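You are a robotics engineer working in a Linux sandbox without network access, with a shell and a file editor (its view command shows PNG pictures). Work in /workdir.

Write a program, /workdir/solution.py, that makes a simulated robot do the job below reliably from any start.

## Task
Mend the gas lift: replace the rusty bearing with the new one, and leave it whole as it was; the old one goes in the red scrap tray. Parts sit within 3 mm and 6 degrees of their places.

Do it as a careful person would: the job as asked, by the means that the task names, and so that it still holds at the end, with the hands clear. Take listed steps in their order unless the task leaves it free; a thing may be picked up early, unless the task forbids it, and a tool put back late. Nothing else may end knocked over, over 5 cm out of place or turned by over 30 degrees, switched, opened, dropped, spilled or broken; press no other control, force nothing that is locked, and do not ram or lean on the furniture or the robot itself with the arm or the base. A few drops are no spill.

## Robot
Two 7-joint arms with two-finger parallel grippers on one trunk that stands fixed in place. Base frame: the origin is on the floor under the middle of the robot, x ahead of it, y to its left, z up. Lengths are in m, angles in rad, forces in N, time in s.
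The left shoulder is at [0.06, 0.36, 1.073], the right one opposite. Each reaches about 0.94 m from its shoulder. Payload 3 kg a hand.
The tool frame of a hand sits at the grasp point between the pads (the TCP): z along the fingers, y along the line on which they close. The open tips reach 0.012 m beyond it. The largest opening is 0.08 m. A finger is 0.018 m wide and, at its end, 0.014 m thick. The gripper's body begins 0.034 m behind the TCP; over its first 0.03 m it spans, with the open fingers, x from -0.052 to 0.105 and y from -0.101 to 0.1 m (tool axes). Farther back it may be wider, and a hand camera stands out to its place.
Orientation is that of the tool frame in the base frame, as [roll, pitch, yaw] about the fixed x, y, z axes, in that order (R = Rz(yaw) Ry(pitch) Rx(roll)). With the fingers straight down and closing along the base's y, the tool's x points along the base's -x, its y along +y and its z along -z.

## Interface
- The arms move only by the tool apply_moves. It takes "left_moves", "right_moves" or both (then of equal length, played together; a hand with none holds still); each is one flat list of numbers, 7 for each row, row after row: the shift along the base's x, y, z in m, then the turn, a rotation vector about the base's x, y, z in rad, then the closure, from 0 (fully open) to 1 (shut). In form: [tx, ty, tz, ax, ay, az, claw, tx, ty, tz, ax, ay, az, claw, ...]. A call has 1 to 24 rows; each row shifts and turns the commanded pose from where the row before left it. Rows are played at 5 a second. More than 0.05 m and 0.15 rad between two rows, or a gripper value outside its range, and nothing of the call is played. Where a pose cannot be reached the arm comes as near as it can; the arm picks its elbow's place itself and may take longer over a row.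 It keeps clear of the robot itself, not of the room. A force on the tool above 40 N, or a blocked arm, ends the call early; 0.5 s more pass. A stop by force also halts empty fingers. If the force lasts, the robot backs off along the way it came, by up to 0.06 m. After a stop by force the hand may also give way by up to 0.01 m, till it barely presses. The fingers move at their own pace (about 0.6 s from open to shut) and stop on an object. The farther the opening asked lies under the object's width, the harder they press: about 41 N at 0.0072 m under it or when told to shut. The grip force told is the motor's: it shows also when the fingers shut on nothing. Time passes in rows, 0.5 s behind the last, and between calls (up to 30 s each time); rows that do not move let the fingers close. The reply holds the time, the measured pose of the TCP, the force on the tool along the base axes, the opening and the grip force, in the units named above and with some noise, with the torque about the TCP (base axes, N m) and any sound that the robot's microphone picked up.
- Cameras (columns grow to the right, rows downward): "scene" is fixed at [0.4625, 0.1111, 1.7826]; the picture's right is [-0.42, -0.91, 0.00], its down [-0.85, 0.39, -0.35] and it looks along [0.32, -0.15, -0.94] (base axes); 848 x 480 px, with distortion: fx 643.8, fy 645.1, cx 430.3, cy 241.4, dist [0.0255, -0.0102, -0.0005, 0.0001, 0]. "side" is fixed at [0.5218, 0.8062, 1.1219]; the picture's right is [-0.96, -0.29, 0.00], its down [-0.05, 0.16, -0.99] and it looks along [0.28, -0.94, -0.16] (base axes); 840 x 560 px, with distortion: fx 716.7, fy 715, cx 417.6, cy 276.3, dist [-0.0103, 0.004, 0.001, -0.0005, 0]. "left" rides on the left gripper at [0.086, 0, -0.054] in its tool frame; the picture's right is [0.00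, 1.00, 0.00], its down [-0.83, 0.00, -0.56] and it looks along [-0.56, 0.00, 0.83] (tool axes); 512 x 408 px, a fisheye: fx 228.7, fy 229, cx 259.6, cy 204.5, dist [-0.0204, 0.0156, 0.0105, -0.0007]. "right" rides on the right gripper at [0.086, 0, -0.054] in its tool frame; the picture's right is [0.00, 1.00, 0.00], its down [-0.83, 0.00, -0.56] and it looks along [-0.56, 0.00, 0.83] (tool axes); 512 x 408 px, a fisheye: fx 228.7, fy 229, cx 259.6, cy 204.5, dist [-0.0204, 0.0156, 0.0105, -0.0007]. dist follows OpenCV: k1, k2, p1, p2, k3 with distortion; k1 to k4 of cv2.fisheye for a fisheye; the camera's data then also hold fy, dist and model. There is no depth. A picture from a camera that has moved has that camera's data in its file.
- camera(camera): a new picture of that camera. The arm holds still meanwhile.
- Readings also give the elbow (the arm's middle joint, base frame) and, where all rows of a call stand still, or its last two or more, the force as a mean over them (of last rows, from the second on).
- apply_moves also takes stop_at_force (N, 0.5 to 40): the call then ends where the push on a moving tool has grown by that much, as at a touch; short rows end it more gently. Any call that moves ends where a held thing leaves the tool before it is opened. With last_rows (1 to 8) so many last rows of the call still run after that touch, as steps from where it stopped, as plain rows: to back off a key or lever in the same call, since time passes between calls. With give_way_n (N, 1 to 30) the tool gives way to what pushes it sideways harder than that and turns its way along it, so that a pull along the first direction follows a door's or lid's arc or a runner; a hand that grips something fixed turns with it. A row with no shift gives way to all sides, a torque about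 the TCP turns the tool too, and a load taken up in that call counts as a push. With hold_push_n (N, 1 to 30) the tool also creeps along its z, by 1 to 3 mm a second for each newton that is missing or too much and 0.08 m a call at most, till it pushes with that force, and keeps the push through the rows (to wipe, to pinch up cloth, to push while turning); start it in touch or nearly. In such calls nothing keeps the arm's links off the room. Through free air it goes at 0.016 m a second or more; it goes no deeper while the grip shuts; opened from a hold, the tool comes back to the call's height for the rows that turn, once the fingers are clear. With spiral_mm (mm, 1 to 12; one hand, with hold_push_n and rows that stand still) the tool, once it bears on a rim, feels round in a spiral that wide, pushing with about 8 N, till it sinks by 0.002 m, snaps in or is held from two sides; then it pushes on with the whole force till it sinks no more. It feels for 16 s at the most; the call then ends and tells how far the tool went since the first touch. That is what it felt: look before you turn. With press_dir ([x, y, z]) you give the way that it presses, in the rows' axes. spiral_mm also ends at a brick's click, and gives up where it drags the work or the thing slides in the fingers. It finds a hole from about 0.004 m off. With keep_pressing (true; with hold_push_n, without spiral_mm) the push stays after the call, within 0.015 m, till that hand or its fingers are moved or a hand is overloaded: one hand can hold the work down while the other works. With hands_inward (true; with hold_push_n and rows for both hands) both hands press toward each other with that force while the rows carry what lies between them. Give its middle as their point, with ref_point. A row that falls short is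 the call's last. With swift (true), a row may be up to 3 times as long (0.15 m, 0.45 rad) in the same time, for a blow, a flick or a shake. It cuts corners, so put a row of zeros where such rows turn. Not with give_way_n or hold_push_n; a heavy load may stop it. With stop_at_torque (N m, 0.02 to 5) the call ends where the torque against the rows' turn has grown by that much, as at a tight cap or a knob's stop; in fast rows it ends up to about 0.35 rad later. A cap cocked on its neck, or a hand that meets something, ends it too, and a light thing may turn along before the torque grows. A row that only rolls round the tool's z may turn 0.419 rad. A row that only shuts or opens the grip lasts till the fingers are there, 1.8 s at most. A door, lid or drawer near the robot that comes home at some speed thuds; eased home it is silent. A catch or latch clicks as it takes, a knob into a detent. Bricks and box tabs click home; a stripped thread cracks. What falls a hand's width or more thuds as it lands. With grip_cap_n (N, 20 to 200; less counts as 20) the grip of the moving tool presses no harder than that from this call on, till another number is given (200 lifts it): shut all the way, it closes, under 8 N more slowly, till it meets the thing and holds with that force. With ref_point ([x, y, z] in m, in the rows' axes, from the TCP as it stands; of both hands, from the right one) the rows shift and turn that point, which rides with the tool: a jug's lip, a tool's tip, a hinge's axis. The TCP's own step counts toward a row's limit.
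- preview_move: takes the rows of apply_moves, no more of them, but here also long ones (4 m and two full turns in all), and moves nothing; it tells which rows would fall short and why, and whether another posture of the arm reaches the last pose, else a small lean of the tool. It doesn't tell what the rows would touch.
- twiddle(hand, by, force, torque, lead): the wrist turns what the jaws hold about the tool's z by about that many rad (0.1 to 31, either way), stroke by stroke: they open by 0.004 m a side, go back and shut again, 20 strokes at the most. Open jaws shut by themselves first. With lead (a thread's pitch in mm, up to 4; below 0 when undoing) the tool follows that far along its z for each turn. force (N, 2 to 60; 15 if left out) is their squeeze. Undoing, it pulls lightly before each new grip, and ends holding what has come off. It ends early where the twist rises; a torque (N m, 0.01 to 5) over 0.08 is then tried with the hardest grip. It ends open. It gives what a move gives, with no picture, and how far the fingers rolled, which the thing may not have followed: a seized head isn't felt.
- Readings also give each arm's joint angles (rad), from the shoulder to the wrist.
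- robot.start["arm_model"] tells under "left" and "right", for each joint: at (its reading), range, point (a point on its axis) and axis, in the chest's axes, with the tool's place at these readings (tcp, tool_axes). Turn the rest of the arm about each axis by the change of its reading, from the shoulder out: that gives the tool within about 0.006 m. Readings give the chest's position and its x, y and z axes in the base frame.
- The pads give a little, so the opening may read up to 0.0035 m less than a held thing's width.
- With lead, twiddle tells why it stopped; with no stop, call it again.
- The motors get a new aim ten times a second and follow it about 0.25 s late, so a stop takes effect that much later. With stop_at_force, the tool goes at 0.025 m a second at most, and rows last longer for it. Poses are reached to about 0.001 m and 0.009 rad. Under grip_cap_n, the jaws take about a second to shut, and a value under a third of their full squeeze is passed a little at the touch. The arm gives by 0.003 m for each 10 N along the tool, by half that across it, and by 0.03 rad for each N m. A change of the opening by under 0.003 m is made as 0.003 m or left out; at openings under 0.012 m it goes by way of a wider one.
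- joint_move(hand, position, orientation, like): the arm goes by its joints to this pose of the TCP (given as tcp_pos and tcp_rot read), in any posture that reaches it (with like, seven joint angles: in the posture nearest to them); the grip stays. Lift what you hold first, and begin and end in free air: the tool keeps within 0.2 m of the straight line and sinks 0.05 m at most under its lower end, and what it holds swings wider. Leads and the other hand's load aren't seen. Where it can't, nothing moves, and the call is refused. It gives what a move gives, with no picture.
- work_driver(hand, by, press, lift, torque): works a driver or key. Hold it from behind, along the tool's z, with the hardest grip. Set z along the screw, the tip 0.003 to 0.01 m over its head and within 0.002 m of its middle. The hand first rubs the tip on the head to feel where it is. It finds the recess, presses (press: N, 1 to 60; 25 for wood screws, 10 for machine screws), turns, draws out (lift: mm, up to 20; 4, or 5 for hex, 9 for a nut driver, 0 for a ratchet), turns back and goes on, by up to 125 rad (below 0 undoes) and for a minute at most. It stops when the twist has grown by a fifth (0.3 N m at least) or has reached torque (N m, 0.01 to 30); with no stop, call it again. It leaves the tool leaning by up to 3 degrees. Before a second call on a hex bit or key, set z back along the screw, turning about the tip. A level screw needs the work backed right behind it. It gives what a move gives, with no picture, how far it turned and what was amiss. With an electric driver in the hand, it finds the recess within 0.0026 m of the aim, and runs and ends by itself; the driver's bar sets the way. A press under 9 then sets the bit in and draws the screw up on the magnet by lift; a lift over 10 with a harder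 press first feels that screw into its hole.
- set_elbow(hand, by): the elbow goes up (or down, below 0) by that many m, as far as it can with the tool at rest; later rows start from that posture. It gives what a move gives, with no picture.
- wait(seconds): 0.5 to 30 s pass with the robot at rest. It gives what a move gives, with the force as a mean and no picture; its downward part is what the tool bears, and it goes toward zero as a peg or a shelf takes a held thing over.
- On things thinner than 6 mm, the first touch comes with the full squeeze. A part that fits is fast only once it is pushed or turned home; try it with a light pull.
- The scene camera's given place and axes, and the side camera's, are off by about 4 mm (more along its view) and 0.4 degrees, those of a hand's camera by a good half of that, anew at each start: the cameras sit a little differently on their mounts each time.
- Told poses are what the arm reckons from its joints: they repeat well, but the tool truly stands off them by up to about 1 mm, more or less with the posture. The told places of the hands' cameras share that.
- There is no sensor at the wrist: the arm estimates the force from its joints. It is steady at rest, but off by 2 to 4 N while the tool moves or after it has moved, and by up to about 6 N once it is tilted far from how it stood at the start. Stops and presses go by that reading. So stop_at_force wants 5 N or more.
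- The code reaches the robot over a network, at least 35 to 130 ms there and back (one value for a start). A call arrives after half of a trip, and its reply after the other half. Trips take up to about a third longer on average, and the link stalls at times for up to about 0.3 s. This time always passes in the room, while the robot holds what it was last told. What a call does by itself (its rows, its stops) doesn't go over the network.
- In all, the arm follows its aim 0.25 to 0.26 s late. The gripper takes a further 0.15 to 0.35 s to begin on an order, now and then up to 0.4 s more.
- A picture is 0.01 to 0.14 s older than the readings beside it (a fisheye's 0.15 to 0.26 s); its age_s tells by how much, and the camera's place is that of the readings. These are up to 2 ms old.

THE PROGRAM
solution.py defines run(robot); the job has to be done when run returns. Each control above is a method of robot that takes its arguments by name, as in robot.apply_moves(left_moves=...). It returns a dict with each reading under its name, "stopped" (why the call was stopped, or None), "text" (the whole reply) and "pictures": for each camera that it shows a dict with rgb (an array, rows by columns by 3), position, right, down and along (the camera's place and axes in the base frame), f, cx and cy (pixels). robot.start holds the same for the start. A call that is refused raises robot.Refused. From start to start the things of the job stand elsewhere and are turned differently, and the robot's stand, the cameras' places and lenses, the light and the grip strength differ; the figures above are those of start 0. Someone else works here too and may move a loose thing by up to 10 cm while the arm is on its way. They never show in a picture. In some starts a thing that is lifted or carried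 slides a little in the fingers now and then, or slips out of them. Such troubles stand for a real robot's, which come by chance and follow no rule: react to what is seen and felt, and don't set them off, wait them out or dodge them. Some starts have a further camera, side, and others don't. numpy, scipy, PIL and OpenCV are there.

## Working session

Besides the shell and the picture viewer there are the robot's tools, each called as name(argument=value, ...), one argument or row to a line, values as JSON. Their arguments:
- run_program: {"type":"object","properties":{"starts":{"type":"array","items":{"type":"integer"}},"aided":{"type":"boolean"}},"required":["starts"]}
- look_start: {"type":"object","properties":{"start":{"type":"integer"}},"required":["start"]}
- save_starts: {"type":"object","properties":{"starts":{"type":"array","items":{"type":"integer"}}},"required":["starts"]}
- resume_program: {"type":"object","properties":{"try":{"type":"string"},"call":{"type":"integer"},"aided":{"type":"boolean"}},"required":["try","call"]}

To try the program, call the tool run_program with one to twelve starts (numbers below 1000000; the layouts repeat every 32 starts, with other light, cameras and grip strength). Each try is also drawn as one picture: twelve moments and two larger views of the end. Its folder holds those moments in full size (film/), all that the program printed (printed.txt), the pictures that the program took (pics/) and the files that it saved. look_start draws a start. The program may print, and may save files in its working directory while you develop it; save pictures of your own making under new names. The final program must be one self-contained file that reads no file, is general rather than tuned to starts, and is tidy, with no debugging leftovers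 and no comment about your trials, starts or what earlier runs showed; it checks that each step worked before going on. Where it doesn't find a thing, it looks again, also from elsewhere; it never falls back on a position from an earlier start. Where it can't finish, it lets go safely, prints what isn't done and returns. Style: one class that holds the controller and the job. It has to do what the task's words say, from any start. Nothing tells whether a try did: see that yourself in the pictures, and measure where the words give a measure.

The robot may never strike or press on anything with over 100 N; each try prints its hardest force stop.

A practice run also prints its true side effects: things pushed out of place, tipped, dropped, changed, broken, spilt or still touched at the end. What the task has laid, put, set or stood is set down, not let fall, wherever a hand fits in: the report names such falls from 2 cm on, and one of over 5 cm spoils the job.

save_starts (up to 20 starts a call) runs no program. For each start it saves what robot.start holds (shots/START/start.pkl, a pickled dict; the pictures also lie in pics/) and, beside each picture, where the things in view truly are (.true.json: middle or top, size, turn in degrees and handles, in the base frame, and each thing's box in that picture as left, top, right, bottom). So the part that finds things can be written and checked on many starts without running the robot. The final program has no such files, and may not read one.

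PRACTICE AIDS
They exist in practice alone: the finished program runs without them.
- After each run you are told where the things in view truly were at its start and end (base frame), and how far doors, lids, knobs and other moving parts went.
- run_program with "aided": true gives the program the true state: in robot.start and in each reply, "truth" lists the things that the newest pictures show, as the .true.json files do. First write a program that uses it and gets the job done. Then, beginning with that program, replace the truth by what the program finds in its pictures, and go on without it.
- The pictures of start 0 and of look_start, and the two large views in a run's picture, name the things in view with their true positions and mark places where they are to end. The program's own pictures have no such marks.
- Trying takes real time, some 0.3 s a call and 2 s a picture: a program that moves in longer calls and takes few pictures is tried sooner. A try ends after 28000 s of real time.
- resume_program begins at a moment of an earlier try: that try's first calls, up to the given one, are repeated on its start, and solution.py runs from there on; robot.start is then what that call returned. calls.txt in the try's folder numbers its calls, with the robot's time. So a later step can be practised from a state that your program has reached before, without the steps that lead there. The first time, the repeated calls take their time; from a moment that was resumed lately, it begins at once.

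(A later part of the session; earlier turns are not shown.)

```bash
cd /workdir; cat src/a_head.py
```

```text
"""Mend the gas lift: strip it, swap the bearing, and build it up again."""
import itertools
from collections import namedtuple

import cv2
import numpy as np
from scipy.spatial.transform import Rotation

# Sizes are in m. "holes" are the radii of the openings in the top and in the underside. "seat" is
# the height of the underside over the board when the part is on the rod; "tips" is how far over
# the underside the fingertips take it.
Part = namedtuple("Part", "name colour radius height chamfer holes seat tips")
CAP = Part("cap", "orange", 0.0103, 0.016, 0.0015, (0, 0.005), 0.164, 0.0008)
WASHER = Part("washer", "grey", 0.0155, 0.008, 0, (0.0055, 0.0055), 0.155, 0.0008)
COLUMN = Part("column", "black", 0.0247, 0.105, 0, (0.0055, 0.015), 0.050, 0.080)
OLD = Part("rusty bearing", "brown", 0.0130, 0.012, 0, (0.0055, 0.0055), 0.138, 0.0015)
NEW = Part("new bearing", "grey", 0.0130, 0.012, 0, (0.0055, 0.0055), 0.138, 0.0012)
MENDED = [NEW, COLUMN, WASHER, CAP]
ROD_TOP = 0.171
BOARD = np.array([0.60, 0.29, 0.009])
BASE = np.array([0.13, 0.13, 0.020])
TRAY = np.array([0.11, 0.09, 0.022])
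TRAY_FLOOR = 0.004

# Lower and upper bounds of log(red / green), log(blue / green) and log(brightness), less the wood's.
COLOURS = {"orange": ([0.14, -0.60, -1.5], [0.80, 0.02, 0.7]),
           "brown": ([0.14, -0.40, -2.2], [0.70, 0.06, -0.1]),
           "red": ([0.28, 0.07, -1.8], [1.50, 0.45, 0.5]),
           "blue": ([-0.70, 0.40, -1.2], [-0.19, 0.90, 0.3]),
           "grey": ([-0.26, 0.13, -1.5], [0.02, 0.40, 1.2]),
           "black": ([-0.40, 0.10, -9.0], [0.10, 0.60, -1.1])}

UP = np.array([0.0, 0.0, 1.0])
SIDE = {"left": 1, "right": -1}
MAX_OPENING = 0.08
TILTS = np.radians([15, 22, 29])
HOVER = 0.043

View = namedtuple("View", "place axes focal middle dist fisheye opening light tints")
Lie = namedtuple("Lie", "centre axis")
Box = namedtuple("Box", "centre yaw")
Grip = namedtuple("Grip", "part centre axis")


class Trouble(Exception):
    """A step went wrong in a way that another attempt may mend."""


class Stuck(Exception):
    """The job cannot go on."""


# ---- geometry ----

def level(angle):
    return np.array([np.cos(angle), np.sin(angle), 0.0])


def unit(vector):
    return vector / np.linalg.norm(vector, axis=-1, keepdims=True)


def apart(first, second):
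    """Horizontal distance."""
    return np.linalg.norm(first[..., :2] - second[..., :2], axis=-1)


def tool_axes(yaw, tilt):
    """Tool frame with the camera on the side of `yaw` and the fingers leaning that way by `tilt`."""
    x = level(yaw) * np.cos(tilt) + UP * np.sin(tilt)
    z = level(yaw) * np.sin(tilt) - UP * np.cos(tilt)
    return np.column_stack([x, np.cross(z, x), z])


def tip_drop(tilt):
    """How far the lowest edge of the fingertips lies under the TCP."""
    return 0.012 * np.cos(tilt) + 0.009 * abs(np.sin(tilt))


def raised(pose, by):
    return pose + [0, 0, by, 0, 0]


def circle(centre, axis, radius, count=40):
    first = unit(np.cross(axis, [0.6, 0.3, 0.2]))
    angles = np.linspace(0, 2 * np.pi, count, endpoint=False)[:, None]
    return centre + radius * (np.cos(angles) * first + np.sin(angles) * np.cross(axis, first))


def box_grid(box, size, step):
    """A level grid of points over a box's footprint."""
    xs, ys = (np.linspace(-s / 2, s / 2, int(round(s / step)) + 1) for s in size[:2])
    return box.centre + xs[:, None, None] * level(box.yaw) + ys[None, :, None] * level(box.yaw + np.pi / 2)


def depth_inside(box, size, points):
    """How far points lie inside a box's footprint; below 0 outside."""
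    offsets = (points - box.centre) @ np.column_stack([level(box.yaw), level(box.yaw + np.pi / 2)])
    return (size[:2] / 2 - np.abs(offsets)).min(-1)


def box_points(top, size, solid):
    """Points on the upper half of a box, or of its walls alone."""
    grid = box_grid(top, size, 0.008)
    points = grid.reshape(-1, 3) if solid else np.vstack([grid[0], grid[-1], grid[:, 0], grid[:, -1]])
    return np.vstack([points, points - UP * size[2] / 2])


def cylinder_points(centre, axis, radius, height):
    ring = np.vstack([circle(centre, axis, radius, 16), centre])
    return np.vstack([ring + axis * along for along in np.linspace(-height / 2, height / 2, int(height / 0.01) + 2)])


def distance_to_part(points, part, lie):
    along = (points - lie.centre) @ lie.axis
    across = np.linalg.norm(points - lie.centre - np.outer(along, lie.axis), axis=1)
    return np.hypot(np.maximum(across - part.radius, 0), np.maximum(abs(along) - part.height / 2, 0)).min()


# ---- pictures ----

def view_of(picture, opening=np.inf):
    light = cv2.GaussianBlur((picture["rgb"].astype(np.float32) / 255) ** 2.2, (0, 0), 0.6)
    logs = np.log(light ** (1 / 2.2) + 0.02)
    return View(place=np.array(picture["position"]), axes=np.array([picture[k] for k in ("right", "down", "along")]),
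                focal=np.array([picture["f"], picture.get("fy", picture["f"])]),
                middle=np.array([picture["cx"], picture["cy"]]), dist=np.array(picture.get("dist", np.zeros(5))),
                fisheye=picture.get("model") == "fisheye", opening=opening, light=light,
                tints=np.dstack([logs[..., 0] - logs[..., 1], logs[..., 2] - logs[..., 1], logs.mean(2)]))


def project(view, points):
    x, y, z = np.moveaxis((points - view.place) @ view.axes.T, -1, 0)
    k = view.dist
    if view.fisheye:
        across = np.hypot(x, y) + 1e-12
        angle = np.arctan2(across, z)
        scale = angle * np.polyval([k[3], k[2], k[1], k[0], 1], angle ** 2) / across
        u, v = x * scale, y * scale
    else:
        x, y = np.clip([x, y] / np.maximum(z, 0.01), -1.5, 1.5)
        square = x * x + y * y
        scale = np.polyval([k[4], k[1], k[0], 1], square)
        u = x * scale + 2 * k[2] * x * y + k[3] * (square + 2 * x * x)
        v = y * scale + 2 * k[3] * x * y + k[2] * (square + 2 * y * y)
    return np.stack([u, v], -1) * view.focal + view.middle


def in_sight(view, points):
    """Which points are in the picture; for a hand's camera, in its round field and not behind the hand."""
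    pixels = project(view, points)
    inside = ((pixels > 2) & (pixels < np.array(view.light.shape[1::-1]) - 3)).all(-1)
    if view.fisheye:
        right, down = np.moveaxis((pixels - view.middle) / view.focal, -1, 0)
        inside &= (np.hypot(right, down) < 1.07) & (down < np.where(abs(right) < 4.4 * view.opening - 0.04, 0.6, 0.24))
    return inside


def sample(image, pixels):
    x, y = np.float32(np.moveaxis(pixels, -1, 0))
    return cv2.remap(image, np.atleast_2d(x), np.atleast_2d(y), cv2.INTER_LINEAR,
                     borderMode=cv2.BORDER_REPLICATE).reshape(*x.shape, -1)


def tints_at(view, points):
    return sample(view.tints, project(view, points))


def coloured(tints, colour):
    low, high = COLOURS[colour]
    return ((tints > low) & (tints < high)).all(-1)


def along_sight(view, point, height):
    """Where the line of sight to a point passes a height."""
    return view.place + (point - view.place) * (height - view.place[2]) / (point[2] - view.place[2])


def blobs(mask):
    """The connected patches of a mask, the largest first."""
    mask = cv2.morphologyEx(np.uint8(mask), cv2.MORPH_OPEN, np.ones((2, 2), np.uint8), anchor=(0, 0)) & mask
    _, labels, stats, _ = cv2.connectedComponentsWithStats(mask)
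    return [labels == i for i in 1 + np.argsort(-stats[1:, cv2.CC_STAT_AREA])[:4]]


def rectangle_round(points):
    """The smallest box round level points, with its yaw along the longer side, and its sides."""
    middle, sides, degrees = cv2.minAreaRect(np.float32(points[:, :2] * 1000))
    yaw = (np.radians(degrees) + (sides[1] > sides[0]) * np.pi / 2) % np.pi
    return Box(np.r_[np.array(middle) / 1000, points[0, 2]], yaw), np.sort(sides)[::-1] / 1000


# An outline is (points, directions of the edge there, which of them show).

def line_outline(start, end, count, shown=True):
    return np.linspace(start, end, count), np.tile(unit(np.subtract(end, start)), (count, 1)), np.full(count, shown)


def joined(outlines):
    return [np.concatenate(column) for column in zip(*outlines)]


def box_outline(box, size):
    corners = box_grid(box, size, size[:2].min())[[0, -1, -1, 0, 0], [0, 0, -1, -1, 0]]
    return joined([line_outline(0.88 * a + 0.12 * b, 0.12 * a + 0.88 * b, 14) for a, b in zip(corners, corners[1:])])


def part_outline(eye, part, lie):
    centre, axis = lie
    ends = np.array([part.height / 2 - part.chamfer, -part.height / 2])
    outward = circle(np.zeros(3), axis, 1.0)
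    around = np.cross(axis, outward)
    edges = []
    for end, hole in zip(ends, part.holes):
        rim = centre + end * axis + part.radius * outward
        open_to_eye = (eye - rim[0]) @ axis * np.sign(end) > 0
        edges.append((rim, around, open_to_eye | (((eye - rim) * outward).sum(1) > 0.003)))
        edges.append((centre + end * axis + hole * outward[::2], around[::2], np.full(20, open_to_eye and hole > 0)))
    sight = eye - centre - ((eye - centre) @ axis) * axis
    share = min(part.radius / np.linalg.norm(sight), 1)
    for side in (1, -1):
        foot = centre + part.radius * (share * unit(sight) + side * np.sqrt(1 - share ** 2) * np.cross(axis, unit(sight)))
        edges.append(line_outline(*(foot + 0.8 * end * axis for end in ends), min(int(part.height / 0.004), 8), share < 0.7))
    return joined(edges)


def pads_outline(opening):
    """The edges of the two finger pads that a hand's camera sees, in tool axes."""
    edges = []
    for side in (1, -1):
        for start, end, count in [([9, 2, 10.5], [9, 8.3, 10.5], 6), ([9, 9.3, 8.5], [9, 9.3, -2], 8),
                                  ([5, 8.4, -4], [-6, 8.4, -4], 5), ([-9, 7.2, -4], [-9, 1.8, -4], 5)]:
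            ends = (np.array([start, end]) / 1000 + [0, opening / 2, 0]) * [1, side, 1]
            edges.append(line_outline(*ends[::side], count))
    return joined(edges)


def match(view, outline, spans, dark_inside=False):
    """Finds the parameters, about 0 +- spans, with which outline(parameters) lies on the picture's edges.

    Gives them with the share of the outline that has an edge under it.
    """
    spans = np.array(spans, float)
    params = np.zeros(len(spans))
    for coarse in (True, False, False):
        points, directions, shown = outline(params)
        whole, shown = shown.sum(), shown & in_sight(view, points)
        if shown.sum() < 0.4 * whole:
            return params, 0.0
        pixels = project(view, points[shown])
        along = unit(project(view, (points + 1e-4 * directions)[shown]) - pixels)
        normals = np.column_stack([along[:, 1], -along[:, 0]])
        nudged = [project(view, outline(params + 0.01 * span)[0][shown]) for span in np.diag(spans)]
        slopes = 100 * ((nudged - pixels) * normals).sum(2).T
        width = 8 + coarse * int(np.abs(slopes).sum(1).max() * 4)
        offsets = np.arange(-width - 3, width + 4) / 4
        colours = sample(view.light, pixels[:, None] + offsets[:, None] * normals[:, None])
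        usual = cv2.blur(colours, (25, 1)) if coarse else colours.mean(1, keepdims=True)
        steps = (colours[:, 6:] - colours[:, :-6]) / (np.broadcast_to(usual, colours.shape)[:, 3:-3] + 0.008)
        strength = np.maximum(steps.sum(2), 0) if dark_inside else np.linalg.norm(steps, axis=2)
        offsets = offsets[3:-3]
        rows = np.arange(len(pixels))
        if coarse:
            counts = np.clip(np.abs(slopes).max(0) / 0.8, 1, 30000 ** (1 / len(spans)) / 2).astype(int)
            grid = np.array(list(itertools.product(*(np.linspace(-1, 1, 2 * n + 1) for n in counts))))
            votes = np.tanh(strength / 0.8)[rows, np.rint(grid @ slopes.T * 4).astype(int) + width].mean(1)
            params += grid[np.argmax(votes - 0.02 * (grid ** 2).mean(1))] * spans
            continue
        peak = np.argmax(strength * np.exp(-(offsets / 2.5) ** 2), axis=1)
        near = np.exp(-((offsets - offsets[peak, None]) / 0.8) ** 2) * strength ** 4 + 1e-9
        misses = (near * offsets).sum(1) / near.sum(1)
        trust = np.tanh(strength[rows, peak] / 0.4) ** 2
        change = np.zeros(len(spans))
        for _ in range(6):
            weighted = slopes.T * trust / (1 + ((misses - slopes @ change) / 0.5) ** 2)
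            change = np.linalg.solve(weighted @ slopes + np.eye(len(spans)), weighted @ misses)
        params += change * spans
    return params, float(np.mean(trust * np.exp(-((misses - slopes @ change) / 0.9) ** 2)))


def match_box(view, box, size, spans):
    """Fits the top of a box; spans are for x, y, z and yaw."""
    def moved(params):
        return Box(box.centre + params[:3], box.yaw + params[3])
    params, score = match(view, lambda params: box_outline(moved(params), size), spans)
    return moved(params), score


def find_board(view, near):
    """The top of the wooden board, searched at the height of a point near it, or None."""
    points = box_grid(Box(near, 0), [0.9, 1.6], 0.004)
    tints = tints_at(view, points)
    yellowness = tints[..., 0] - tints[..., 1]
    for blob in blobs(in_sight(view, points) & (yellowness > 0.22) & (yellowness < 0.62) & (tints[..., 2] > -1.1)):
        box, sides = rectangle_round(points[blob])
        scales = BOARD[:2] / np.maximum(sides, 0.01)
        if abs(scales[0] / scales[1] - 1) < 0.08 and 0.6 < scales[0] < 1.6:
            box = Box(view.place + (box.centre - view.place) * scales[0], box.yaw)
            box, score = match_box(view, box, BOARD, [0.008, 0.008, 0.015, 0.02])
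            if score > 0.4:
                return box
    return None


def find_box(view, board, size, colour, height_doubt=0.003):
    """The top of the lift's base or of the tray, on or at the board, or None."""
    points = box_grid(Box(board.centre + UP * size[2], board.yaw), BOARD[:2] + 0.08, 0.002)
    for blob in blobs(in_sight(view, points) & coloured(tints_at(view, points), colour)):
        box, sides = rectangle_round(points[blob])
        if (np.abs(sides - size[:2] - 0.005) < 0.022).all():
            fits = [match_box(view, Box(box.centre, box.yaw + turn), size, [0.012, 0.012, height_doubt, 0.12])
                    for turn in (0, np.pi / 2)]
            box, score = max(fits, key=lambda fit: fit[1])
            if score > 0.35:
                return box
    return None


def against_wood(view, board):
    """The view with its tints counted from those of the board's wood."""
    points = box_grid(board, BOARD[:2] - 0.02, 0.01)
    tints = tints_at(view, points)[in_sight(view, points)]
    wood = tints[np.abs(tints[:, 0] - tints[:, 1] - 0.4) < 0.2]
    if len(wood) < 15:
        raise Trouble("the board is not in the picture")
    return view._replace(tints=view.tints - np.float32(np.median(wood, axis=0)))


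def candidates(view, part, near, span):
    """Points at the height of `near` where the picture has a patch of a part's colour and size.

    Each comes with the box round its patch.
    """
    step = 0.002 if span > 0.1 else 0.001
    points = box_grid(Box(near, 0), [2 * span] * 2, step)
    tints = tints_at(view, points)
    mask = in_sight(view, points) & coloured(tints, part.colour)
    if part.colour == "grey":
        levels = np.uint8(np.clip(128 + tints * [100, 100, 60], 0, 255))
        mask &= np.abs(levels - np.int16(cv2.medianBlur(levels, int(0.035 / step) * 2 + 1))).max(2) > 7
    _, labels = cv2.connectedComponents(np.uint8(mask))
    inner, outer = (cv2.GaussianBlur(np.float32(mask), (0, 0), share * part.radius / step) for share in (0.7, 1.6))
    response = inner - 0.7 * outer
    found = []
    while response.max() > 0.12 and len(found) < 8:
        peak = points[np.unravel_index(response.argmax(), response.shape)]
        close = apart(points, peak) < part.radius
        patch = labels == np.bincount(labels[close & mask], minlength=1).argmax()
        found.append((peak, rectangle_round(points[patch])[0]))
        response[apart(points, peak) < 1.5 * part.radius] = 0
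    return found


def match_part(view, part, lie, span):
    """Fits a part that stands or lies at a known height; gives its lie and how well it fits."""
    lying = lie.axis[2] == 0

    def moved(params):
        axis = level(np.arctan2(lie.axis[1], lie.axis[0]) + params[2]) if lying else lie.axis
        return Lie(lie.centre + [params[0], params[1], 0], axis)
    params, score = match(view, lambda params: part_outline(view.place, part, moved(params)), [span, span, 0.3][:2 + lying])
    lie = moved(params)
    return lie, score * min(1.0, 2 * colour_share(view, part, lie))


def colour_share(view, part, lie):
    """How much of what should be a part's upper side has its colour."""
    if lie.axis[2] == 0:
        points = lie.centre + UP * part.radius + np.linspace(-0.45, 0.45, 24)[:, None] * part.height * lie.axis
        points = np.vstack([points + np.cross(UP, lie.axis) * part.radius * side for side in (-0.3, 0, 0.3)])
    else:
        points = circle(lie.centre + UP * part.height / 2, UP, (part.radius + 0.005) / 2)
    return coloured(tints_at(view, points), part.colour).mean()


def find_part(view, part, near, span, ground, fallen):
    """The lies that a part may have near a point, with their scores, the best first.

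    ground(point) is the height of what is under a point. Only a `fallen` part may lie on its side.
    """
    found = []
    over = part.height - 0.004
    for peak, patch in candidates(view, part, np.r_[near[:2], ground(near) + over], span):
        guesses = [(peak, over, part.height / 2, UP)]
        if fallen and part is COLUMN:
            guesses += [(patch.centre, part.radius, part.radius, side * level(patch.yaw)) for side in (1, -1)]
        elif fallen:
            turns = np.arange(12 if part is CAP else 6) * np.pi / 6
            guesses += [(peak, part.radius, part.radius, level(turn)) for turn in turns]
            guesses += [(peak, over, part.height / 2, -UP)] * (part is CAP)
        for point, seen_at, middle_at, axis in guesses:
            under = ground(along_sight(view, point, ground(point) + seen_at))
            centre = np.r_[along_sight(view, point, under + seen_at)[:2], under + middle_at]
            found.append(match_part(view, part, Lie(centre, axis), 0.004 + part.radius / 4))
    return sorted(found, key=lambda fit: -fit[1])
```

```bash
cd /workdir; sed -n 1,330p src/b_job.py
```

```text
class GasLiftMender:
    """The controller and the job. Poses are arrays of [x, y, z, yaw, tilt]; see tool_axes."""

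    def __init__(self, robot):
        self.robot = robot
        self.now = robot.start
        self.heard = ""
        self.chest = np.array(robot.start["chest position"])
        self.shoulder = {hand: self.chest + robot.start["arm_model"][hand]["point"][0] for hand in SIDE}
        self.aim = {hand: (self.tcp(hand), self.axes(hand)) for hand in SIDE}
        self.pose = {hand: self.measured_pose(hand) for hand in SIDE}
        self.claw = dict.fromkeys(SIDE, 0.0)
        self.grip = dict.fromkeys(SIDE)
        self.camera_error = {}
        self.main = self.board = self.base = self.tray = None
        self.stack = [OLD, COLUMN, WASHER, CAP]
        self.cap_fast = False
        self.loose = {}
        self.lost = {}
        self.put_yaw = {}

    # ---- arms ----

    def tcp(self, hand):
        return np.array(self.now[hand + "_tcp_pos"])

    def axes(self, hand):
        return Rotation.from_euler("xyz", self.now[hand + "_tcp_rot"]).as_matrix()

    def opening(self, hand):
        return self.now[hand + "_gripper_width"]

    def measured_pose(self, hand):
        x, y, z = self.axes(hand)[:, 0]
        yaw = (SIDE[hand] * np.arctan2(y, x) + np.pi / 2) % (2 * np.pi) - np.pi / 2
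        return np.r_[self.tcp(hand), SIDE[hand] * yaw, np.arcsin(z)]

    def note(self, reply):
        self.now = reply
        self.heard += " ".join(line for line in reply["text"].splitlines() if line.startswith("heard"))

    def pause(self, seconds):
        self.note(self.robot.wait(seconds=seconds))

    def play(self, hand, steps, **options):
        rows = [float(value) for step in steps for value in (*step, self.claw[hand])]
        self.note(self.robot.apply_moves(**{hand + "_moves": rows}, **options))
        return self.now["stopped"] or ""

    def go(self, hand, goal, step=0.03, touch=None):
        """Moves straight to a pose. With `touch` (N) it ends at a contact and then returns True."""
        start = self.pose[hand]
        change = goal - start
        count = int(max(1, np.ceil(np.linalg.norm(change[:3]) / step), np.ceil(np.linalg.norm(change[3:]) / 0.12)))
        path = np.linspace(start, goal, count + 1)[1:]
        options = {"stop_at_force": touch} if touch else {}
        for first in range(0, count, 24):
            steps, aim = [], self.aim[hand]
            for pose in path[first:first + 24]:
                place, axes = pose[:3], tool_axes(*pose[3:])
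                steps.append((*(place - aim[0]), *Rotation.from_matrix(axes @ aim[1].T).as_rotvec()))
                aim = place, axes
            stopped = self.play(hand, steps, **options)
            self.aim[hand], self.pose[hand] = aim, pose
            if stopped:
                passed = np.linspace(start, pose, 400)
                misses = [np.linalg.norm(p[:3] - self.tcp(hand)) + 0.1 * np.linalg.norm(tool_axes(*p[3:]) - self.axes(hand))
                          for p in passed]
                self.pose[hand] = passed[np.argmin(misses)]
                if "on the row's line" in stopped:
                    self.aim[hand] = (self.pose[hand][:3], aim[1])
                    return True
                self.take_measured_aim(hand)
                raise Trouble(stopped)
            self.check_hold(hand)
        return False

    def take_measured_aim(self, hand):
        self.aim[hand] = (self.tcp(hand), self.axes(hand))
        self.pose[hand] = np.r_[self.tcp(hand), self.pose[hand][3:]]

    def ask_opening(self, hand, width):
        self.claw[hand] = float(np.clip(1 - width / MAX_OPENING, 0, 1))

    def set_opening(self, hand, width):
        self.ask_opening(hand, width)
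        if self.play(hand, [np.zeros(6)] * 2):
            self.take_measured_aim(hand)

    def fits_fingers(self, hand, part):
        return -0.004 < self.opening(hand) - 2 * part.radius < 0.0025

    def check_hold(self, hand):
        if self.grip[hand] and not self.fits_fingers(hand, self.grip[hand].part):
            raise Trouble(f"the {self.grip[hand].part.name} has left the fingers")

    # ---- what stands where ----

    def floor(self):
        return self.board.centre[2]

    def rod(self, height):
        """The point of the rod's axis at a height over the board."""
        return np.r_[self.base.centre[:2], self.floor() + height]

    def seated(self, part):
        return Lie(self.rod(part.seat + part.height / 2), UP)

    def ground(self, point):
        """The height of what a loose part would rest on at a point."""
        for box, size, height in ((self.base, BASE, BASE[2]), (self.tray, TRAY, TRAY_FLOOR), (self.board, BOARD, 0)):
            if depth_inside(box, size, point) > 0:
                return self.floor() + height
        return self.floor() - BOARD[2]

    def away(self):
        """The direction across the board from the robot to the leaflet behind it."""
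        across = level(self.board.yaw + np.pi / 2)
        return across * np.sign(across @ (self.board.centre - self.chest))

    def obstacles(self, but=None):
        """Points on everything that stands on the table."""
        clouds = [box_points(self.base, BASE, True), box_points(self.tray, TRAY, False),
                  cylinder_points(self.rod(0.030), UP, 0.035, 0.020),
                  cylinder_points(self.rod(0.085), UP, 0.014, 0.106),
                  cylinder_points(self.rod(ROD_TOP - 0.02), UP, 0.005, 0.040)]
        lies = {**self.loose, **{part: self.seated(part) for part in self.stack}}
        clouds += [cylinder_points(*lie, part.radius, part.height) for part, lie in lies.items() if part is not but]
        foot = self.board.centre + self.away() * (BOARD[1] / 2 + 0.04)
        clouds.append([foot + level(self.board.yaw) * along + (UP + 0.45 * self.away()) * height
                       for along in np.arange(-0.3, 0.31, 0.02) for height in np.arange(0, 0.27, 0.02)])
        return np.vstack(clouds)

    # ---- reach and clearance ----

    def heading(self, hand, place):
        offset = place[:2] - self.shoulder[hand][:2]
        return np.arctan2(offset[1], offset[0])

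    def wrist(self, hand, pose):
        along = tool_axes(*pose[3:])[:, 2]
        behind = pose[:3] - 0.207 * along
        inward = self.shoulder[hand] - behind
        return behind + 0.088 * unit(inward - (inward @ along) * along)

    def reaches(self, hand, pose):
        return np.linalg.norm(self.wrist(hand, pose) - self.shoulder[hand]) < 0.70

    def clearance(self, hand, pose, width, points):
        """The least distance from the points to the fingers, the hand and the wrist."""
        local = (points - pose[:3]) @ tool_axes(*pose[3:])
        local[:, 1] = abs(local[:, 1])
        half = width / 2
        boxes = [([-0.009, half, -0.008], [0.009, half + 0.015, 0.012]),
                 ([-0.011, half, -0.036], [0.011, half + 0.027, -0.008]),
                 ([-0.030, -1, -0.125], [0.030, 0.103, -0.034]),
                 ([-0.052, -1, -0.085], [0.105, 0.022, -0.034]),
                 ([-0.055, -1, -0.300], [0.055, 0.055, -0.100])]
        gaps = [np.linalg.norm(local - np.clip(local, low, high), axis=1).min() for low, high in boxes]
        wrist = self.wrist(hand, pose)
        gaps.append(np.hypot(np.maximum(apart(points, wrist) - 0.06, 0), np.minimum(points[:, 2] - wrist[2], 0)).min() - 0.07)
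        return min(gaps)

    def yaws(self, hand, place):
        """The hand's yaws for work at a place, the most natural first."""
        return self.heading(hand, place) + SIDE[hand] * np.radians(np.r_[0, 15, -15, 30:271:15])

    def work_pose(self, hand, place, part, points, tilts, margin, first_yaws=()):
        """A clear pose in which the hand holds a part that stands at a place, or None."""
        for yaw, tilt in itertools.product([*first_yaws, *self.yaws(hand, place)], tilts):
            pose = np.r_[place + UP * (part.tips + tip_drop(tilt)), yaw, tilt]
            if (self.reaches(hand, raised(pose, 0.02))
                    and self.clearance(hand, pose, 2 * part.radius + 0.016, points) > margin):
                return pose
        return None

    def rod_pose(self, part, tilt):
        place = self.rod(part.seat + part.tips + tip_drop(tilt))
        return np.r_[place, self.heading(self.main, place), tilt]

    def rod_tilts(self):
        """The tilts at which the main hand can lift the column off the rod."""
        tilts = [tilt for tilt in TILTS
                 if self.reaches(self.main, raised(self.rod_pose(COLUMN, tilt), ROD_TOP - COLUMN.seat + 0.015))]
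        if not tilts:
            raise Stuck("the lift is out of reach")
        return tilts

    def carried(self, hand, pose):
        """How the held part would lie with the hand at a pose."""
        axes = tool_axes(*pose[3:])
        return Lie(pose[:3] + axes @ self.grip[hand].centre, axes @ self.grip[hand].axis)

    def passes(self, hand, pose, points):
        grip = self.grip[hand]
        if grip and distance_to_part(points, grip.part, self.carried(hand, pose)) < 0.015:
            return False
        widths = {self.opening(hand), self.opening(hand) if grip else MAX_OPENING * (1 - self.claw[hand])}
        return all(self.clearance(hand, pose, width, points) > 0.012 for width in widths)

    def travel(self, hand, goal):
        """Goes up as far as need be, across, and down to a pose in free air."""
        points = self.obstacles()
        start = self.pose[hand]
        way = np.linspace(start, goal, int(apart(goal, start) / 0.015 + np.abs(goal - start)[3:].max() / 0.15) + 2)
        way[:, 2] = max(start[2], goal[2])
        while way[0, 2] < self.floor() + 0.3 and not all(self.passes(hand, pose, points) for pose in way):
            way[:, 2] += 0.01
        for pose in (way[0], way[-1], goal):
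            if np.abs(pose - self.pose[hand]).max() > 1e-4:
                self.go(hand, pose)
        if np.linalg.norm(self.tcp(hand) - goal[:3]) > 0.005:
            raise Trouble(f"the {hand} arm fell short")

    def rest(self, hand):
        """Takes a hand up and out to its own side, clear of the other one and of the scene camera's view."""
        place = self.shoulder[hand] + [0.36, SIDE[hand] * 0.08, 0.02]
        goal = np.r_[place, self.heading(hand, place), TILTS[0]]
        if np.abs(goal - self.pose[hand]).max() > 0.01:
            if self.pose[hand][2] < goal[2] - 0.08:
                self.go(hand, raised(self.pose[hand], goal[2] - 0.08 - self.pose[hand][2]))
            self.go(hand, goal, step=0.045)

    def other(self, hand):
        return next(side for side in SIDE if side != hand)

    def use(self, hand):
        self.rest(self.other(hand))
        if hand not in self.camera_error:
            self.calibrate(hand)

    def choose_spot(self, part, near, users):
        """A free spot on the board that each (hand, tilts) of `users` can work at, and the first one's yaw there."""
        points = self.obstacles(but=part)
        spots = box_grid(self.board, BOARD - 0.085, 0.01).reshape(-1, 3)
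        room = np.array([apart(points, spot).min() for spot in spots])
        spots = spots[(room > part.radius + 0.035) & (depth_inside(self.tray, TRAY, spots) < 0)]
        for margin, most_roll in ((0.025, 0.4), (0.008, 1.3)):
            for spot in spots[np.argsort(apart(spots, near))]:
                yaws = []
                for hand, tilts in users:
                    pose = self.work_pose(hand, spot, part, points, tilts, margin)
                    if pose is None or abs(pose[3] - self.heading(hand, spot)) > most_roll:
                        break
                    yaws.append(pose[3])
                else:
                    return spot, yaws[0]
        raise Stuck(f"there is no free spot for the {part.name}")

    # ---- looking ----

    def picture(self, camera):
        self.pause(0.5)
        picture = self.robot.camera(camera=camera)["pictures"][camera]
        if camera not in SIDE:
            return view_of(picture)
        view = view_of(picture, 0 if self.grip[camera] else self.opening(camera))
        return view._replace(place=view.place - self.axes(camera) @ self.camera_error.get(camera, np.zeros(3)))

    def look(self, camera):
        return against_wood(self.picture(camera), self.board)

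    def calibrate(self, hand):
        """Finds how far a hand's camera sits off its told place, from the finger pads seen against the table."""
        self.ask_opening(hand, 0.06)
        for aside in (0.15, 0.05, 0.25):
            place = self.board.centre + [0, SIDE[hand] * aside, 0.28]
            self.travel(hand, np.r_[place, self.heading(hand, place), np.pi / 4])
            view, axes = self.picture(hand), self.axes(hand)
            view = view._replace(place=(view.place - self.tcp(hand)) @ axes, axes=view.axes @ axes, opening=np.inf)
            points, directions, shown = pads_outline(self.opening(hand))
            error, score = match(view, lambda shift: (points + shift, directions, shown), [0.008] * 3, dark_inside=True)
            if score > 0.7:
                self.camera_error[hand] = error
                return
        raise Stuck(f"the {hand} camera does not show its fingers")

    def look_down(self, hand, place, height):
        """A hand's view of a place from about a height over the board."""
        tilts = [self.pose[hand][4]] if self.grip[hand] else np.radians([15, 29, 40])
        yaw, points = self.heading(hand, place), self.obstacles()
        for rise, back, tilt in itertools.product(np.arange(0, 0.16, 0.03), (0.04, 0.08, 0.14, 0.2), tilts):
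            pose = np.r_[np.r_[place[:2], self.floor() + height + rise] - back * level(yaw), yaw, tilt]
            if self.reaches(hand, pose) and self.passes(hand, pose, points):
                self.use(hand)
                self.travel(hand, pose)
                return self.look(hand)
        raise Trouble(f"the {hand} hand cannot look there")

    def nearer_hand(self, place):
        return min(SIDE, key=lambda hand: apart(self.shoulder[hand], place))

    def wide_views(self):
        """Views of the whole table: the scene camera's, and then the hands' from high up."""
        for hand in SIDE:
            self.rest(hand)
        yield self.picture("scene")
        for ahead, hand in itertools.product((0.52, 0.62), SIDE):
            self.rest(self.other(hand))
            self.rest(hand)
            place = self.shoulder[hand] + [ahead, -SIDE[hand] * 0.2, 0.05]
            self.go(hand, np.r_[place, self.heading(hand, place), TILTS[-1]], step=0.045)
            yield self.picture(hand)

    def survey(self):
        """Finds the board, the lift, the tray and the new bearing."""
        for view in self.wide_views():
            self.board = find_board(view, self.chest + [0.7, 0, -0.3])
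            if self.board:
                view = against_wood(view, self.board)
                self.base, self.tray = find_box(view, self.board, BASE, "blue"), find_box(view, self.board, TRAY, "red")
                if self.base and self.tray:
                    break
        else:
            raise Stuck("the board with the lift and the tray is not to be found")
        self.lost[NEW] = self.board.centre
        self.spot(NEW, view, self.board.centre, 0.3)
        self.main = min(SIDE, key=lambda hand: apart(self.shoulder[hand], self.base.centre)
                        - 0.2 * apart(self.shoulder[hand], self.tray.centre))
        self.use(self.main)
        base = self.find_lift()
        self.shift_all(base.centre - self.base.centre)
        self.feel_height()

    def shift_all(self, shift):
        self.board, self.base, self.tray = (Box(box.centre + shift, box.yaw) for box in (self.board, self.base, self.tray))
        self.loose = {part: Lie(lie.centre + shift, lie.axis) for part, lie in self.loose.items()}

    def find_lift(self):
```

```bash
cd /workdir; sed -n 331,800p src/b_job.py; cat src/c_tail.py
```

```text
        """The lift's base as the main hand sees it from above."""
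        for height in (0.28, 0.32, 0.25):
            view = self.look_down(self.main, self.base.centre - 0.03 * self.away(), height)
            base = find_box(view, self.board, BASE, "blue", height_doubt=0.025)
            if base:
                return base
        raise Stuck("the lift does not show from close above")

    def feel_height(self):
        """Takes the exact height of the lift from a light touch on its cap."""
        hand, tilt = self.main, self.rod_tilts()[0]
        yaw = self.heading(hand, self.base.centre)
        edge = tool_axes(yaw, tilt) @ [-0.009, 0, 0.012]
        pose = np.r_[self.rod(CAP.seat + CAP.height) - edge, yaw, tilt]
        self.ask_opening(hand, 0)
        for _ in range(3):
            self.travel(hand, raised(pose, 0.015))
            touched = self.go(hand, raised(pose, -0.012), step=0.003, touch=5)
            error = self.tcp(hand)[2] - pose[2]
            if touched and abs(error) < 0.007:
                self.shift_all(UP * error)
                self.go(hand, raised(pose, 0.03))
                return
        raise Stuck("the cap is not felt where it was seen")

    def spot(self, part, view, near, span, fallen=False):
        """Looks for a loose part in a view and notes where it is; tells whether it was found."""
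        for lie, score in self.sightings(part, view, near, span, fallen):
            if score > 0.5 - 0.1 * (part is COLUMN):
                self.loose[part] = lie
                self.lost.pop(part, None)
                return True
        return False

    def sightings(self, part, view, near, span, fallen):
        """The likely lies of a part in a view, but for those on the leaflet or at another part's place."""
        others = [lie.centre for other, lie in self.loose.items() if other is not part] + [self.base.centre]
        found = [(lie, score) for lie, score in find_part(view, part, near, span, self.ground, fallen)
                 if (lie.centre - self.board.centre) @ self.away() < BOARD[1] / 2 + 0.05
                 and apart(np.array(others), lie.centre).min() > 0.018]
        return sorted(found, key=lambda fit: -fit[1] - 0.05 * (fit[0].axis[2] > 0))

    def see_loose(self, part, hand):
        """Finds a loose part again from where the hand is."""
        view, last = self.look(hand), self.loose[part]
        fallen = last.axis[2] <= 0
        if not (self.spot(part, view, last.centre, 0.03, fallen) or self.spot(part, view, last.centre, 0.13, fallen)):
            self.lost[part] = self.loose.pop(part).centre
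            raise Trouble(f"the {part.name} is not where it was")
        return view

    def see_tray(self, hand):
        for height in (0.11, 0.2):
            view = self.look_down(hand, self.tray.centre, height)
            tray = find_box(view, self.board, TRAY, "red")
            if tray:
                self.tray = tray
                return view
        raise Trouble("the tray is not where it was")

    def over_rod(self, part, tilt):
        """The pose from which the main hand sees a part on the rod."""
        return raised(self.rod_pose(part, tilt), max(ROD_TOP + 0.025 - part.seat - part.tips, 0.04))

    def on_rod(self, part, view):
        """Where a part shows at its seat on the rod, or None."""
        lie, score = match_part(view, part._replace(holes=(0, 0)), self.seated(part), 0.006)
        return lie if score > 0.3 else None

    def search(self, part):
        """Looks for a lost part all over the table, and closely at whatever may be it."""
        last, tried = self.lost[part], []
        for view in self.wide_views():
            sightings = self.sightings(part, against_wood(view, self.board), self.board.centre, 0.45, True)
            leads = [lie.centre for lie, score in sightings if score > 0.3 and apart(lie.centre, last) < 0.5]
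            for place in [*leads[:40], last]:
                if all(apart(place, earlier) > 0.05 for earlier in tried):
                    tried.append(place)
                    hand = self.nearer_hand(place)
                    self.ask_opening(hand, 0.06)
                    if self.spot(part, self.look_down(hand, place, 0.12), place, 0.1, True):
                        return
        raise Stuck(f"the {part.name} is not to be found")

    def take_stock(self):
        """Finds out anew where the lift is, what is on its rod, and where the rest is."""
        doubtful = [part for part, place in self.lost.items() if apart(place, self.base.centre) < 0.04]
        base = self.find_lift()
        if apart(base.centre, self.base.centre) > 0.003:
            self.base = Box(np.r_[base.centre[:2], self.base.centre[2]], base.yaw)
        for part in doubtful:
            self.ask_opening(self.main, 0.06)
            self.travel(self.main, raised(self.over_rod(part, self.rod_tilts()[0]), 0.015))
            if self.on_rod(part, self.look(self.main)):
                self.stack.append(part)
                del self.lost[part]
        self.see_table()

    def see_table(self):
        """Finds the tray again, and every part that is not on the rod."""
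        for view in self.wide_views():
            view = against_wood(view, self.board)
            tray = find_box(view, self.board, TRAY, "red")
            if tray:
                self.tray = Box(np.r_[tray.centre[:2], self.floor() + TRAY[2]], tray.yaw)
                break
        else:
            raise Stuck("the tray is not to be found")
        for part, lie in list(self.loose.items()):
            if not any(score > 0.3 and apart(seen.centre, lie.centre) < 0.03
                       for seen, score in self.sightings(part, view, lie.centre, 0.05, lie.axis[2] <= 0)):
                self.lost[part] = self.loose.pop(part).centre
        for part in list(self.lost):
            self.search(part)

    # ---- handling ----

    def reach_for(self, hand, part, pose):
        self.go(hand, np.r_[pose[:2], self.pose[hand][2], pose[3:]])
        self.go(hand, pose, step=0.005, touch=6)
        if self.tcp(hand)[2] > pose[2] + 0.003:
            raise Trouble(f"the hand met something over the {part.name}")

    def shut_on(self, hand, part, lie):
        self.set_opening(hand, 0)
        if not self.fits_fingers(hand, part):
            raise Trouble(f"the fingers did not meet the {part.name}")
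        axes = tool_axes(*self.pose[hand][3:])
        centre = (lie.centre - self.tcp(hand)) @ axes
        self.grip[hand] = Grip(part, centre * [1, 0, 1], lie.axis @ axes)

    def let_go(self, hand):
        self.check_hold(hand)
        self.grip[hand] = None
        self.set_opening(hand, self.opening(hand) + 0.014)

    def pose_for(self, hand, centre, yaw, tilt):
        """The pose that brings the held part's centre to a place."""
        return np.r_[centre - tool_axes(yaw, tilt) @ self.grip[hand].centre, yaw, tilt]

    def grip_top(self):
        """Takes hold of the topmost part on the rod."""
        hand, part, tilt = self.main, self.stack[-1], self.rod_tilts()[0]
        self.use(hand)
        self.ask_opening(hand, 2 * part.radius + 0.022)
        self.travel(hand, self.over_rod(part, tilt))
        lie = self.on_rod(part, self.look(hand))
        if lie is None or apart(lie.centre, self.base.centre) > 0.005:
            self.lost[self.stack.pop()] = self.base.centre
            raise Trouble(f"the {part.name} is not on the rod")
        if part is CAP:
            self.base = Box(np.r_[lie.centre[:2], self.base.centre[2]], self.base.yaw)
        self.reach_for(hand, part, self.rod_pose(part, tilt))
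        self.shut_on(hand, part, self.seated(part))
        self.stack.pop()

    def draw_off(self):
        """Lifts the held part clear of the rod."""
        hand, part = self.main, self.grip[self.main].part
        pose = raised(self.rod_pose(part, self.pose[hand][4]), max(ROD_TOP + 0.015 - part.seat, 0.04))
        self.go(hand, np.r_[self.pose[hand][:2], pose[2], self.pose[hand][3:]], step=0.004 if part is CAP else 0.01)
        if self.tcp(hand)[2] < pose[2] - 0.005:
            raise Trouble(f"the {part.name} does not come off")
        self.cap_fast = False

    def pick_up(self, part, users):
        """Takes a loose part with the first (hand, tilts) that can get at it; gives that hand."""
        for _ in range(4):
            lie = self.loose[part]
            if lie.axis[2] <= 0:
                raise Stuck("lying")
            place, points = lie.centre - UP * part.height / 2, self.obstacles(but=part)
            options = ((hand, self.work_pose(hand, place, part, points, tilts, margin, self.put_yaw.get((part, hand), ())))
                       for margin in (0.008, 0.002) for hand, tilts in users)
            hand, pose = next((option for option in options if option[1] is not None), (None, None))
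            if hand is None:
                raise Stuck(f"no hand can get at the {part.name}")
            self.use(hand)
            self.ask_opening(hand, 2 * part.radius + 0.016)
            self.travel(hand, raised(pose, HOVER + part.height - part.tips))
            self.see_loose(part, hand)
            shift = self.loose[part].centre - lie.centre
            if np.linalg.norm(shift) < 0.005:
                break
        else:
            raise Trouble(f"the {part.name} does not stay at one place")
        self.reach_for(hand, part, pose + [*shift, 0, 0])
        self.shut_on(hand, part, self.loose[part])
        del self.loose[part]
        self.go(hand, raised(self.pose[hand], 0.025), step=0.01)
        return hand

    def set_down(self, hand, place, yaw):
        part = self.grip[hand].part
        lie = Lie(place + UP * part.height / 2, UP)
        pose = self.pose_for(hand, lie.centre, yaw, self.pose[hand][4])
        self.travel(hand, raised(pose, 0.035))
        touched = self.go(hand, raised(pose, -0.015), step=0.004, touch=5)
        if not touched or self.tcp(hand)[2] > pose[2] + 0.012:
            raise Trouble(f"the {part.name} did not come to rest where it should")
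        self.let_go(hand)
        self.loose[part] = lie
        self.put_yaw[part, hand] = [yaw]
        self.go(hand, raised(pose, HOVER + part.height - part.tips))
        self.see_loose(part, hand)

    def put_on(self):
        """Threads the held part onto the rod, down to its seat."""
        hand, part = self.main, self.grip[self.main].part
        pose = self.pose_for(hand, self.seated(part).centre, self.heading(hand, self.base.centre), self.pose[hand][4])
        self.travel(hand, raised(pose, ROD_TOP + 0.02 - part.seat))
        self.heard = ""
        if not self.go(hand, raised(pose, -0.012), step=0.004, touch=6):
            raise Trouble(f"the {part.name} found no seat")
        for attempt in range(4):
            over = self.tcp(hand)[2] - pose[2]
            if over < 0.0025 or (attempt and over < min(0.009, ROD_TOP - part.seat)):
                break
            stopped = self.play(hand, [np.zeros(6)] * 3, hold_push_n=8, spiral_mm=4, press_dir=[0, 0, -1])
            self.take_measured_aim(hand)
            if "left the tool" in stopped:
                raise Trouble(stopped)
        else:
            raise Trouble(f"the {part.name} does not go onto the rod")
        self.leave_on_rod()

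    def leave_on_rod(self):
        """Lets go of a part at its seat, the cap after pressing it home, and sees that it sits there."""
        hand, part = self.main, self.grip[self.main].part
        if part is CAP:
            self.press_home()
        self.let_go(hand)
        self.stack.append(part)
        self.go(hand, np.r_[self.pose[hand][:2], self.over_rod(part, self.pose[hand][4])[2], self.pose[hand][3:]], step=0.015)
        lie = self.on_rod(part, self.look(hand))
        if lie is None or apart(lie.centre, self.base.centre) > 0.0035:
            self.lost[self.stack.pop()] = self.base.centre
            raise Trouble(f"the {part.name} is not at its seat")

    def press_home(self):
        """Presses the cap till it snaps on, and tries it with a light pull."""
        hand = self.main
        for _ in range(16):
            if "snap" in self.heard or self.now[hand + "_wrist_force"][2] > 38:
                break
            self.go(hand, raised(self.pose[hand], -0.002))
        slack = np.r_[self.pose[hand][:2], self.tcp(hand)[2], self.pose[hand][3:]]
        self.go(hand, slack, step=0.005)
        height, push = self.tcp(hand)[2], self.now[hand + "_wrist_force"][2]
        for _ in range(4):
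            self.go(hand, raised(self.pose[hand], 0.0015))
            self.cap_fast = self.tcp(hand)[2] < height + 0.0012
            if not self.cap_fast or self.now[hand + "_wrist_force"][2] < min(push, 0) - 3.5:
                break
        self.go(hand, slack, step=0.002)
        if not self.cap_fast:
            raise Trouble("the cap does not hold")

    # ---- the job ----

    def park(self, hand):
        """Sets the held part down on the board beside the lift."""
        near = self.rod(0) + [0, SIDE[hand] * 0.15, 0]
        self.set_down(hand, *self.choose_spot(self.grip[hand].part, near, [(hand, [self.pose[hand][4]])]))

    def pass_on(self, hand, tilts):
        """Sets the held part down where the other hand can take it."""
        near = self.rod(0) - [0.05, SIDE[self.main] * 0.1, 0]
        users = [(hand, [self.pose[hand][4]]), (self.other(hand), tilts)]
        self.set_down(hand, *self.choose_spot(self.grip[hand].part, near, users))

    def tray_pose(self, hand, tilts):
        place = np.r_[self.tray.centre[:2], self.floor() + TRAY_FLOOR]
        return self.work_pose(hand, place, OLD, self.obstacles(but=OLD), tilts, 0.003)

    def scrap(self, hand):
        """Lays the held rusty bearing in the tray, or where the other hand can take it there."""
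        if self.tray_pose(hand, [self.pose[hand][4]]) is not None:
            self.see_tray(hand)
        pose = self.tray_pose(hand, [self.pose[hand][4]])
        if pose is None:
            self.pass_on(hand, TILTS[:1])
        else:
            self.set_down(hand, np.r_[pose[:2], self.floor() + TRAY_FLOOR], pose[3])
            self.see_tray(hand)

    def scrapped(self):
        return OLD in self.loose and depth_inside(self.tray, TRAY, self.loose[OLD].centre) > 0.005

    def advance(self):
        """Does the step that is due; tells whether there was one."""
        if self.stack != MENDED[:len(self.stack)]:
            part = self.stack[-1]
            self.grip_top()
            self.draw_off()
            (self.scrap if part is OLD else self.park)(self.main)
        elif not self.scrapped():
            nearer = self.nearer_hand(self.tray.centre)
            users = [(hand, [tilt for tilt in TILTS if self.tray_pose(hand, [tilt]) is not None])
                     for hand in (nearer, self.other(nearer))]
            if not any(tilts for _, tilts in users):
                raise Stuck("no hand can get at the tray")
            self.scrap(self.pick_up(OLD, users + [(hand, TILTS) for hand in SIDE]))
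        elif self.stack != MENDED:
            hand = self.pick_up(MENDED[len(self.stack)], [(self.main, self.rod_tilts()), (self.other(self.main), TILTS)])
            if hand == self.main:
                self.put_on()
            else:
                self.pass_on(hand, self.rod_tilts()[:1])
        elif not self.cap_fast:
            self.grip_top()
            self.heard = ""
            self.leave_on_rod()
        else:
            self.see_table()
            return not self.scrapped()
        return True

    def free_hands(self):
        """Sets down what a hand still holds, and notes where a part was lost."""
        self.pause(1.5)
        for hand, grip in self.grip.items():
            if grip and self.fits_fingers(hand, grip.part):
                if apart(self.tcp(hand), self.base.centre) < 0.02:
                    self.draw_off()
                self.park(hand)
            elif grip:
                self.grip[hand] = None
                self.lost[grip.part] = self.tcp(hand)
                self.cap_fast = False
            if self.claw[hand] == 1:
                self.set_opening(hand, self.opening(hand) + 0.014)

    def run(self):
        troubles = 0
        try:
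            self.survey()
            upset = NEW in self.lost
            for _ in range(60):
                try:
                    if upset:
                        self.free_hands()
                        self.take_stock()
                        upset = False
                    if not self.advance():
                        print("The gas lift is mended, and the rusty bearing is in the tray.")
                        break
                except Trouble as trouble:
                    print(f"Trying again: {trouble}")
                    troubles, upset = troubles + 1, True
                    if troubles > 14:
                        raise Stuck("too many attempts failed") from trouble
            else:
                raise Stuck("the steps do not come to an end")
        except (Stuck, Trouble, self.robot.Refused) as reason:
            print(f"Not done: {reason}")
        for hand in SIDE:
            self.rest(hand)


def run(robot):
    GasLiftMender(robot).run()
```

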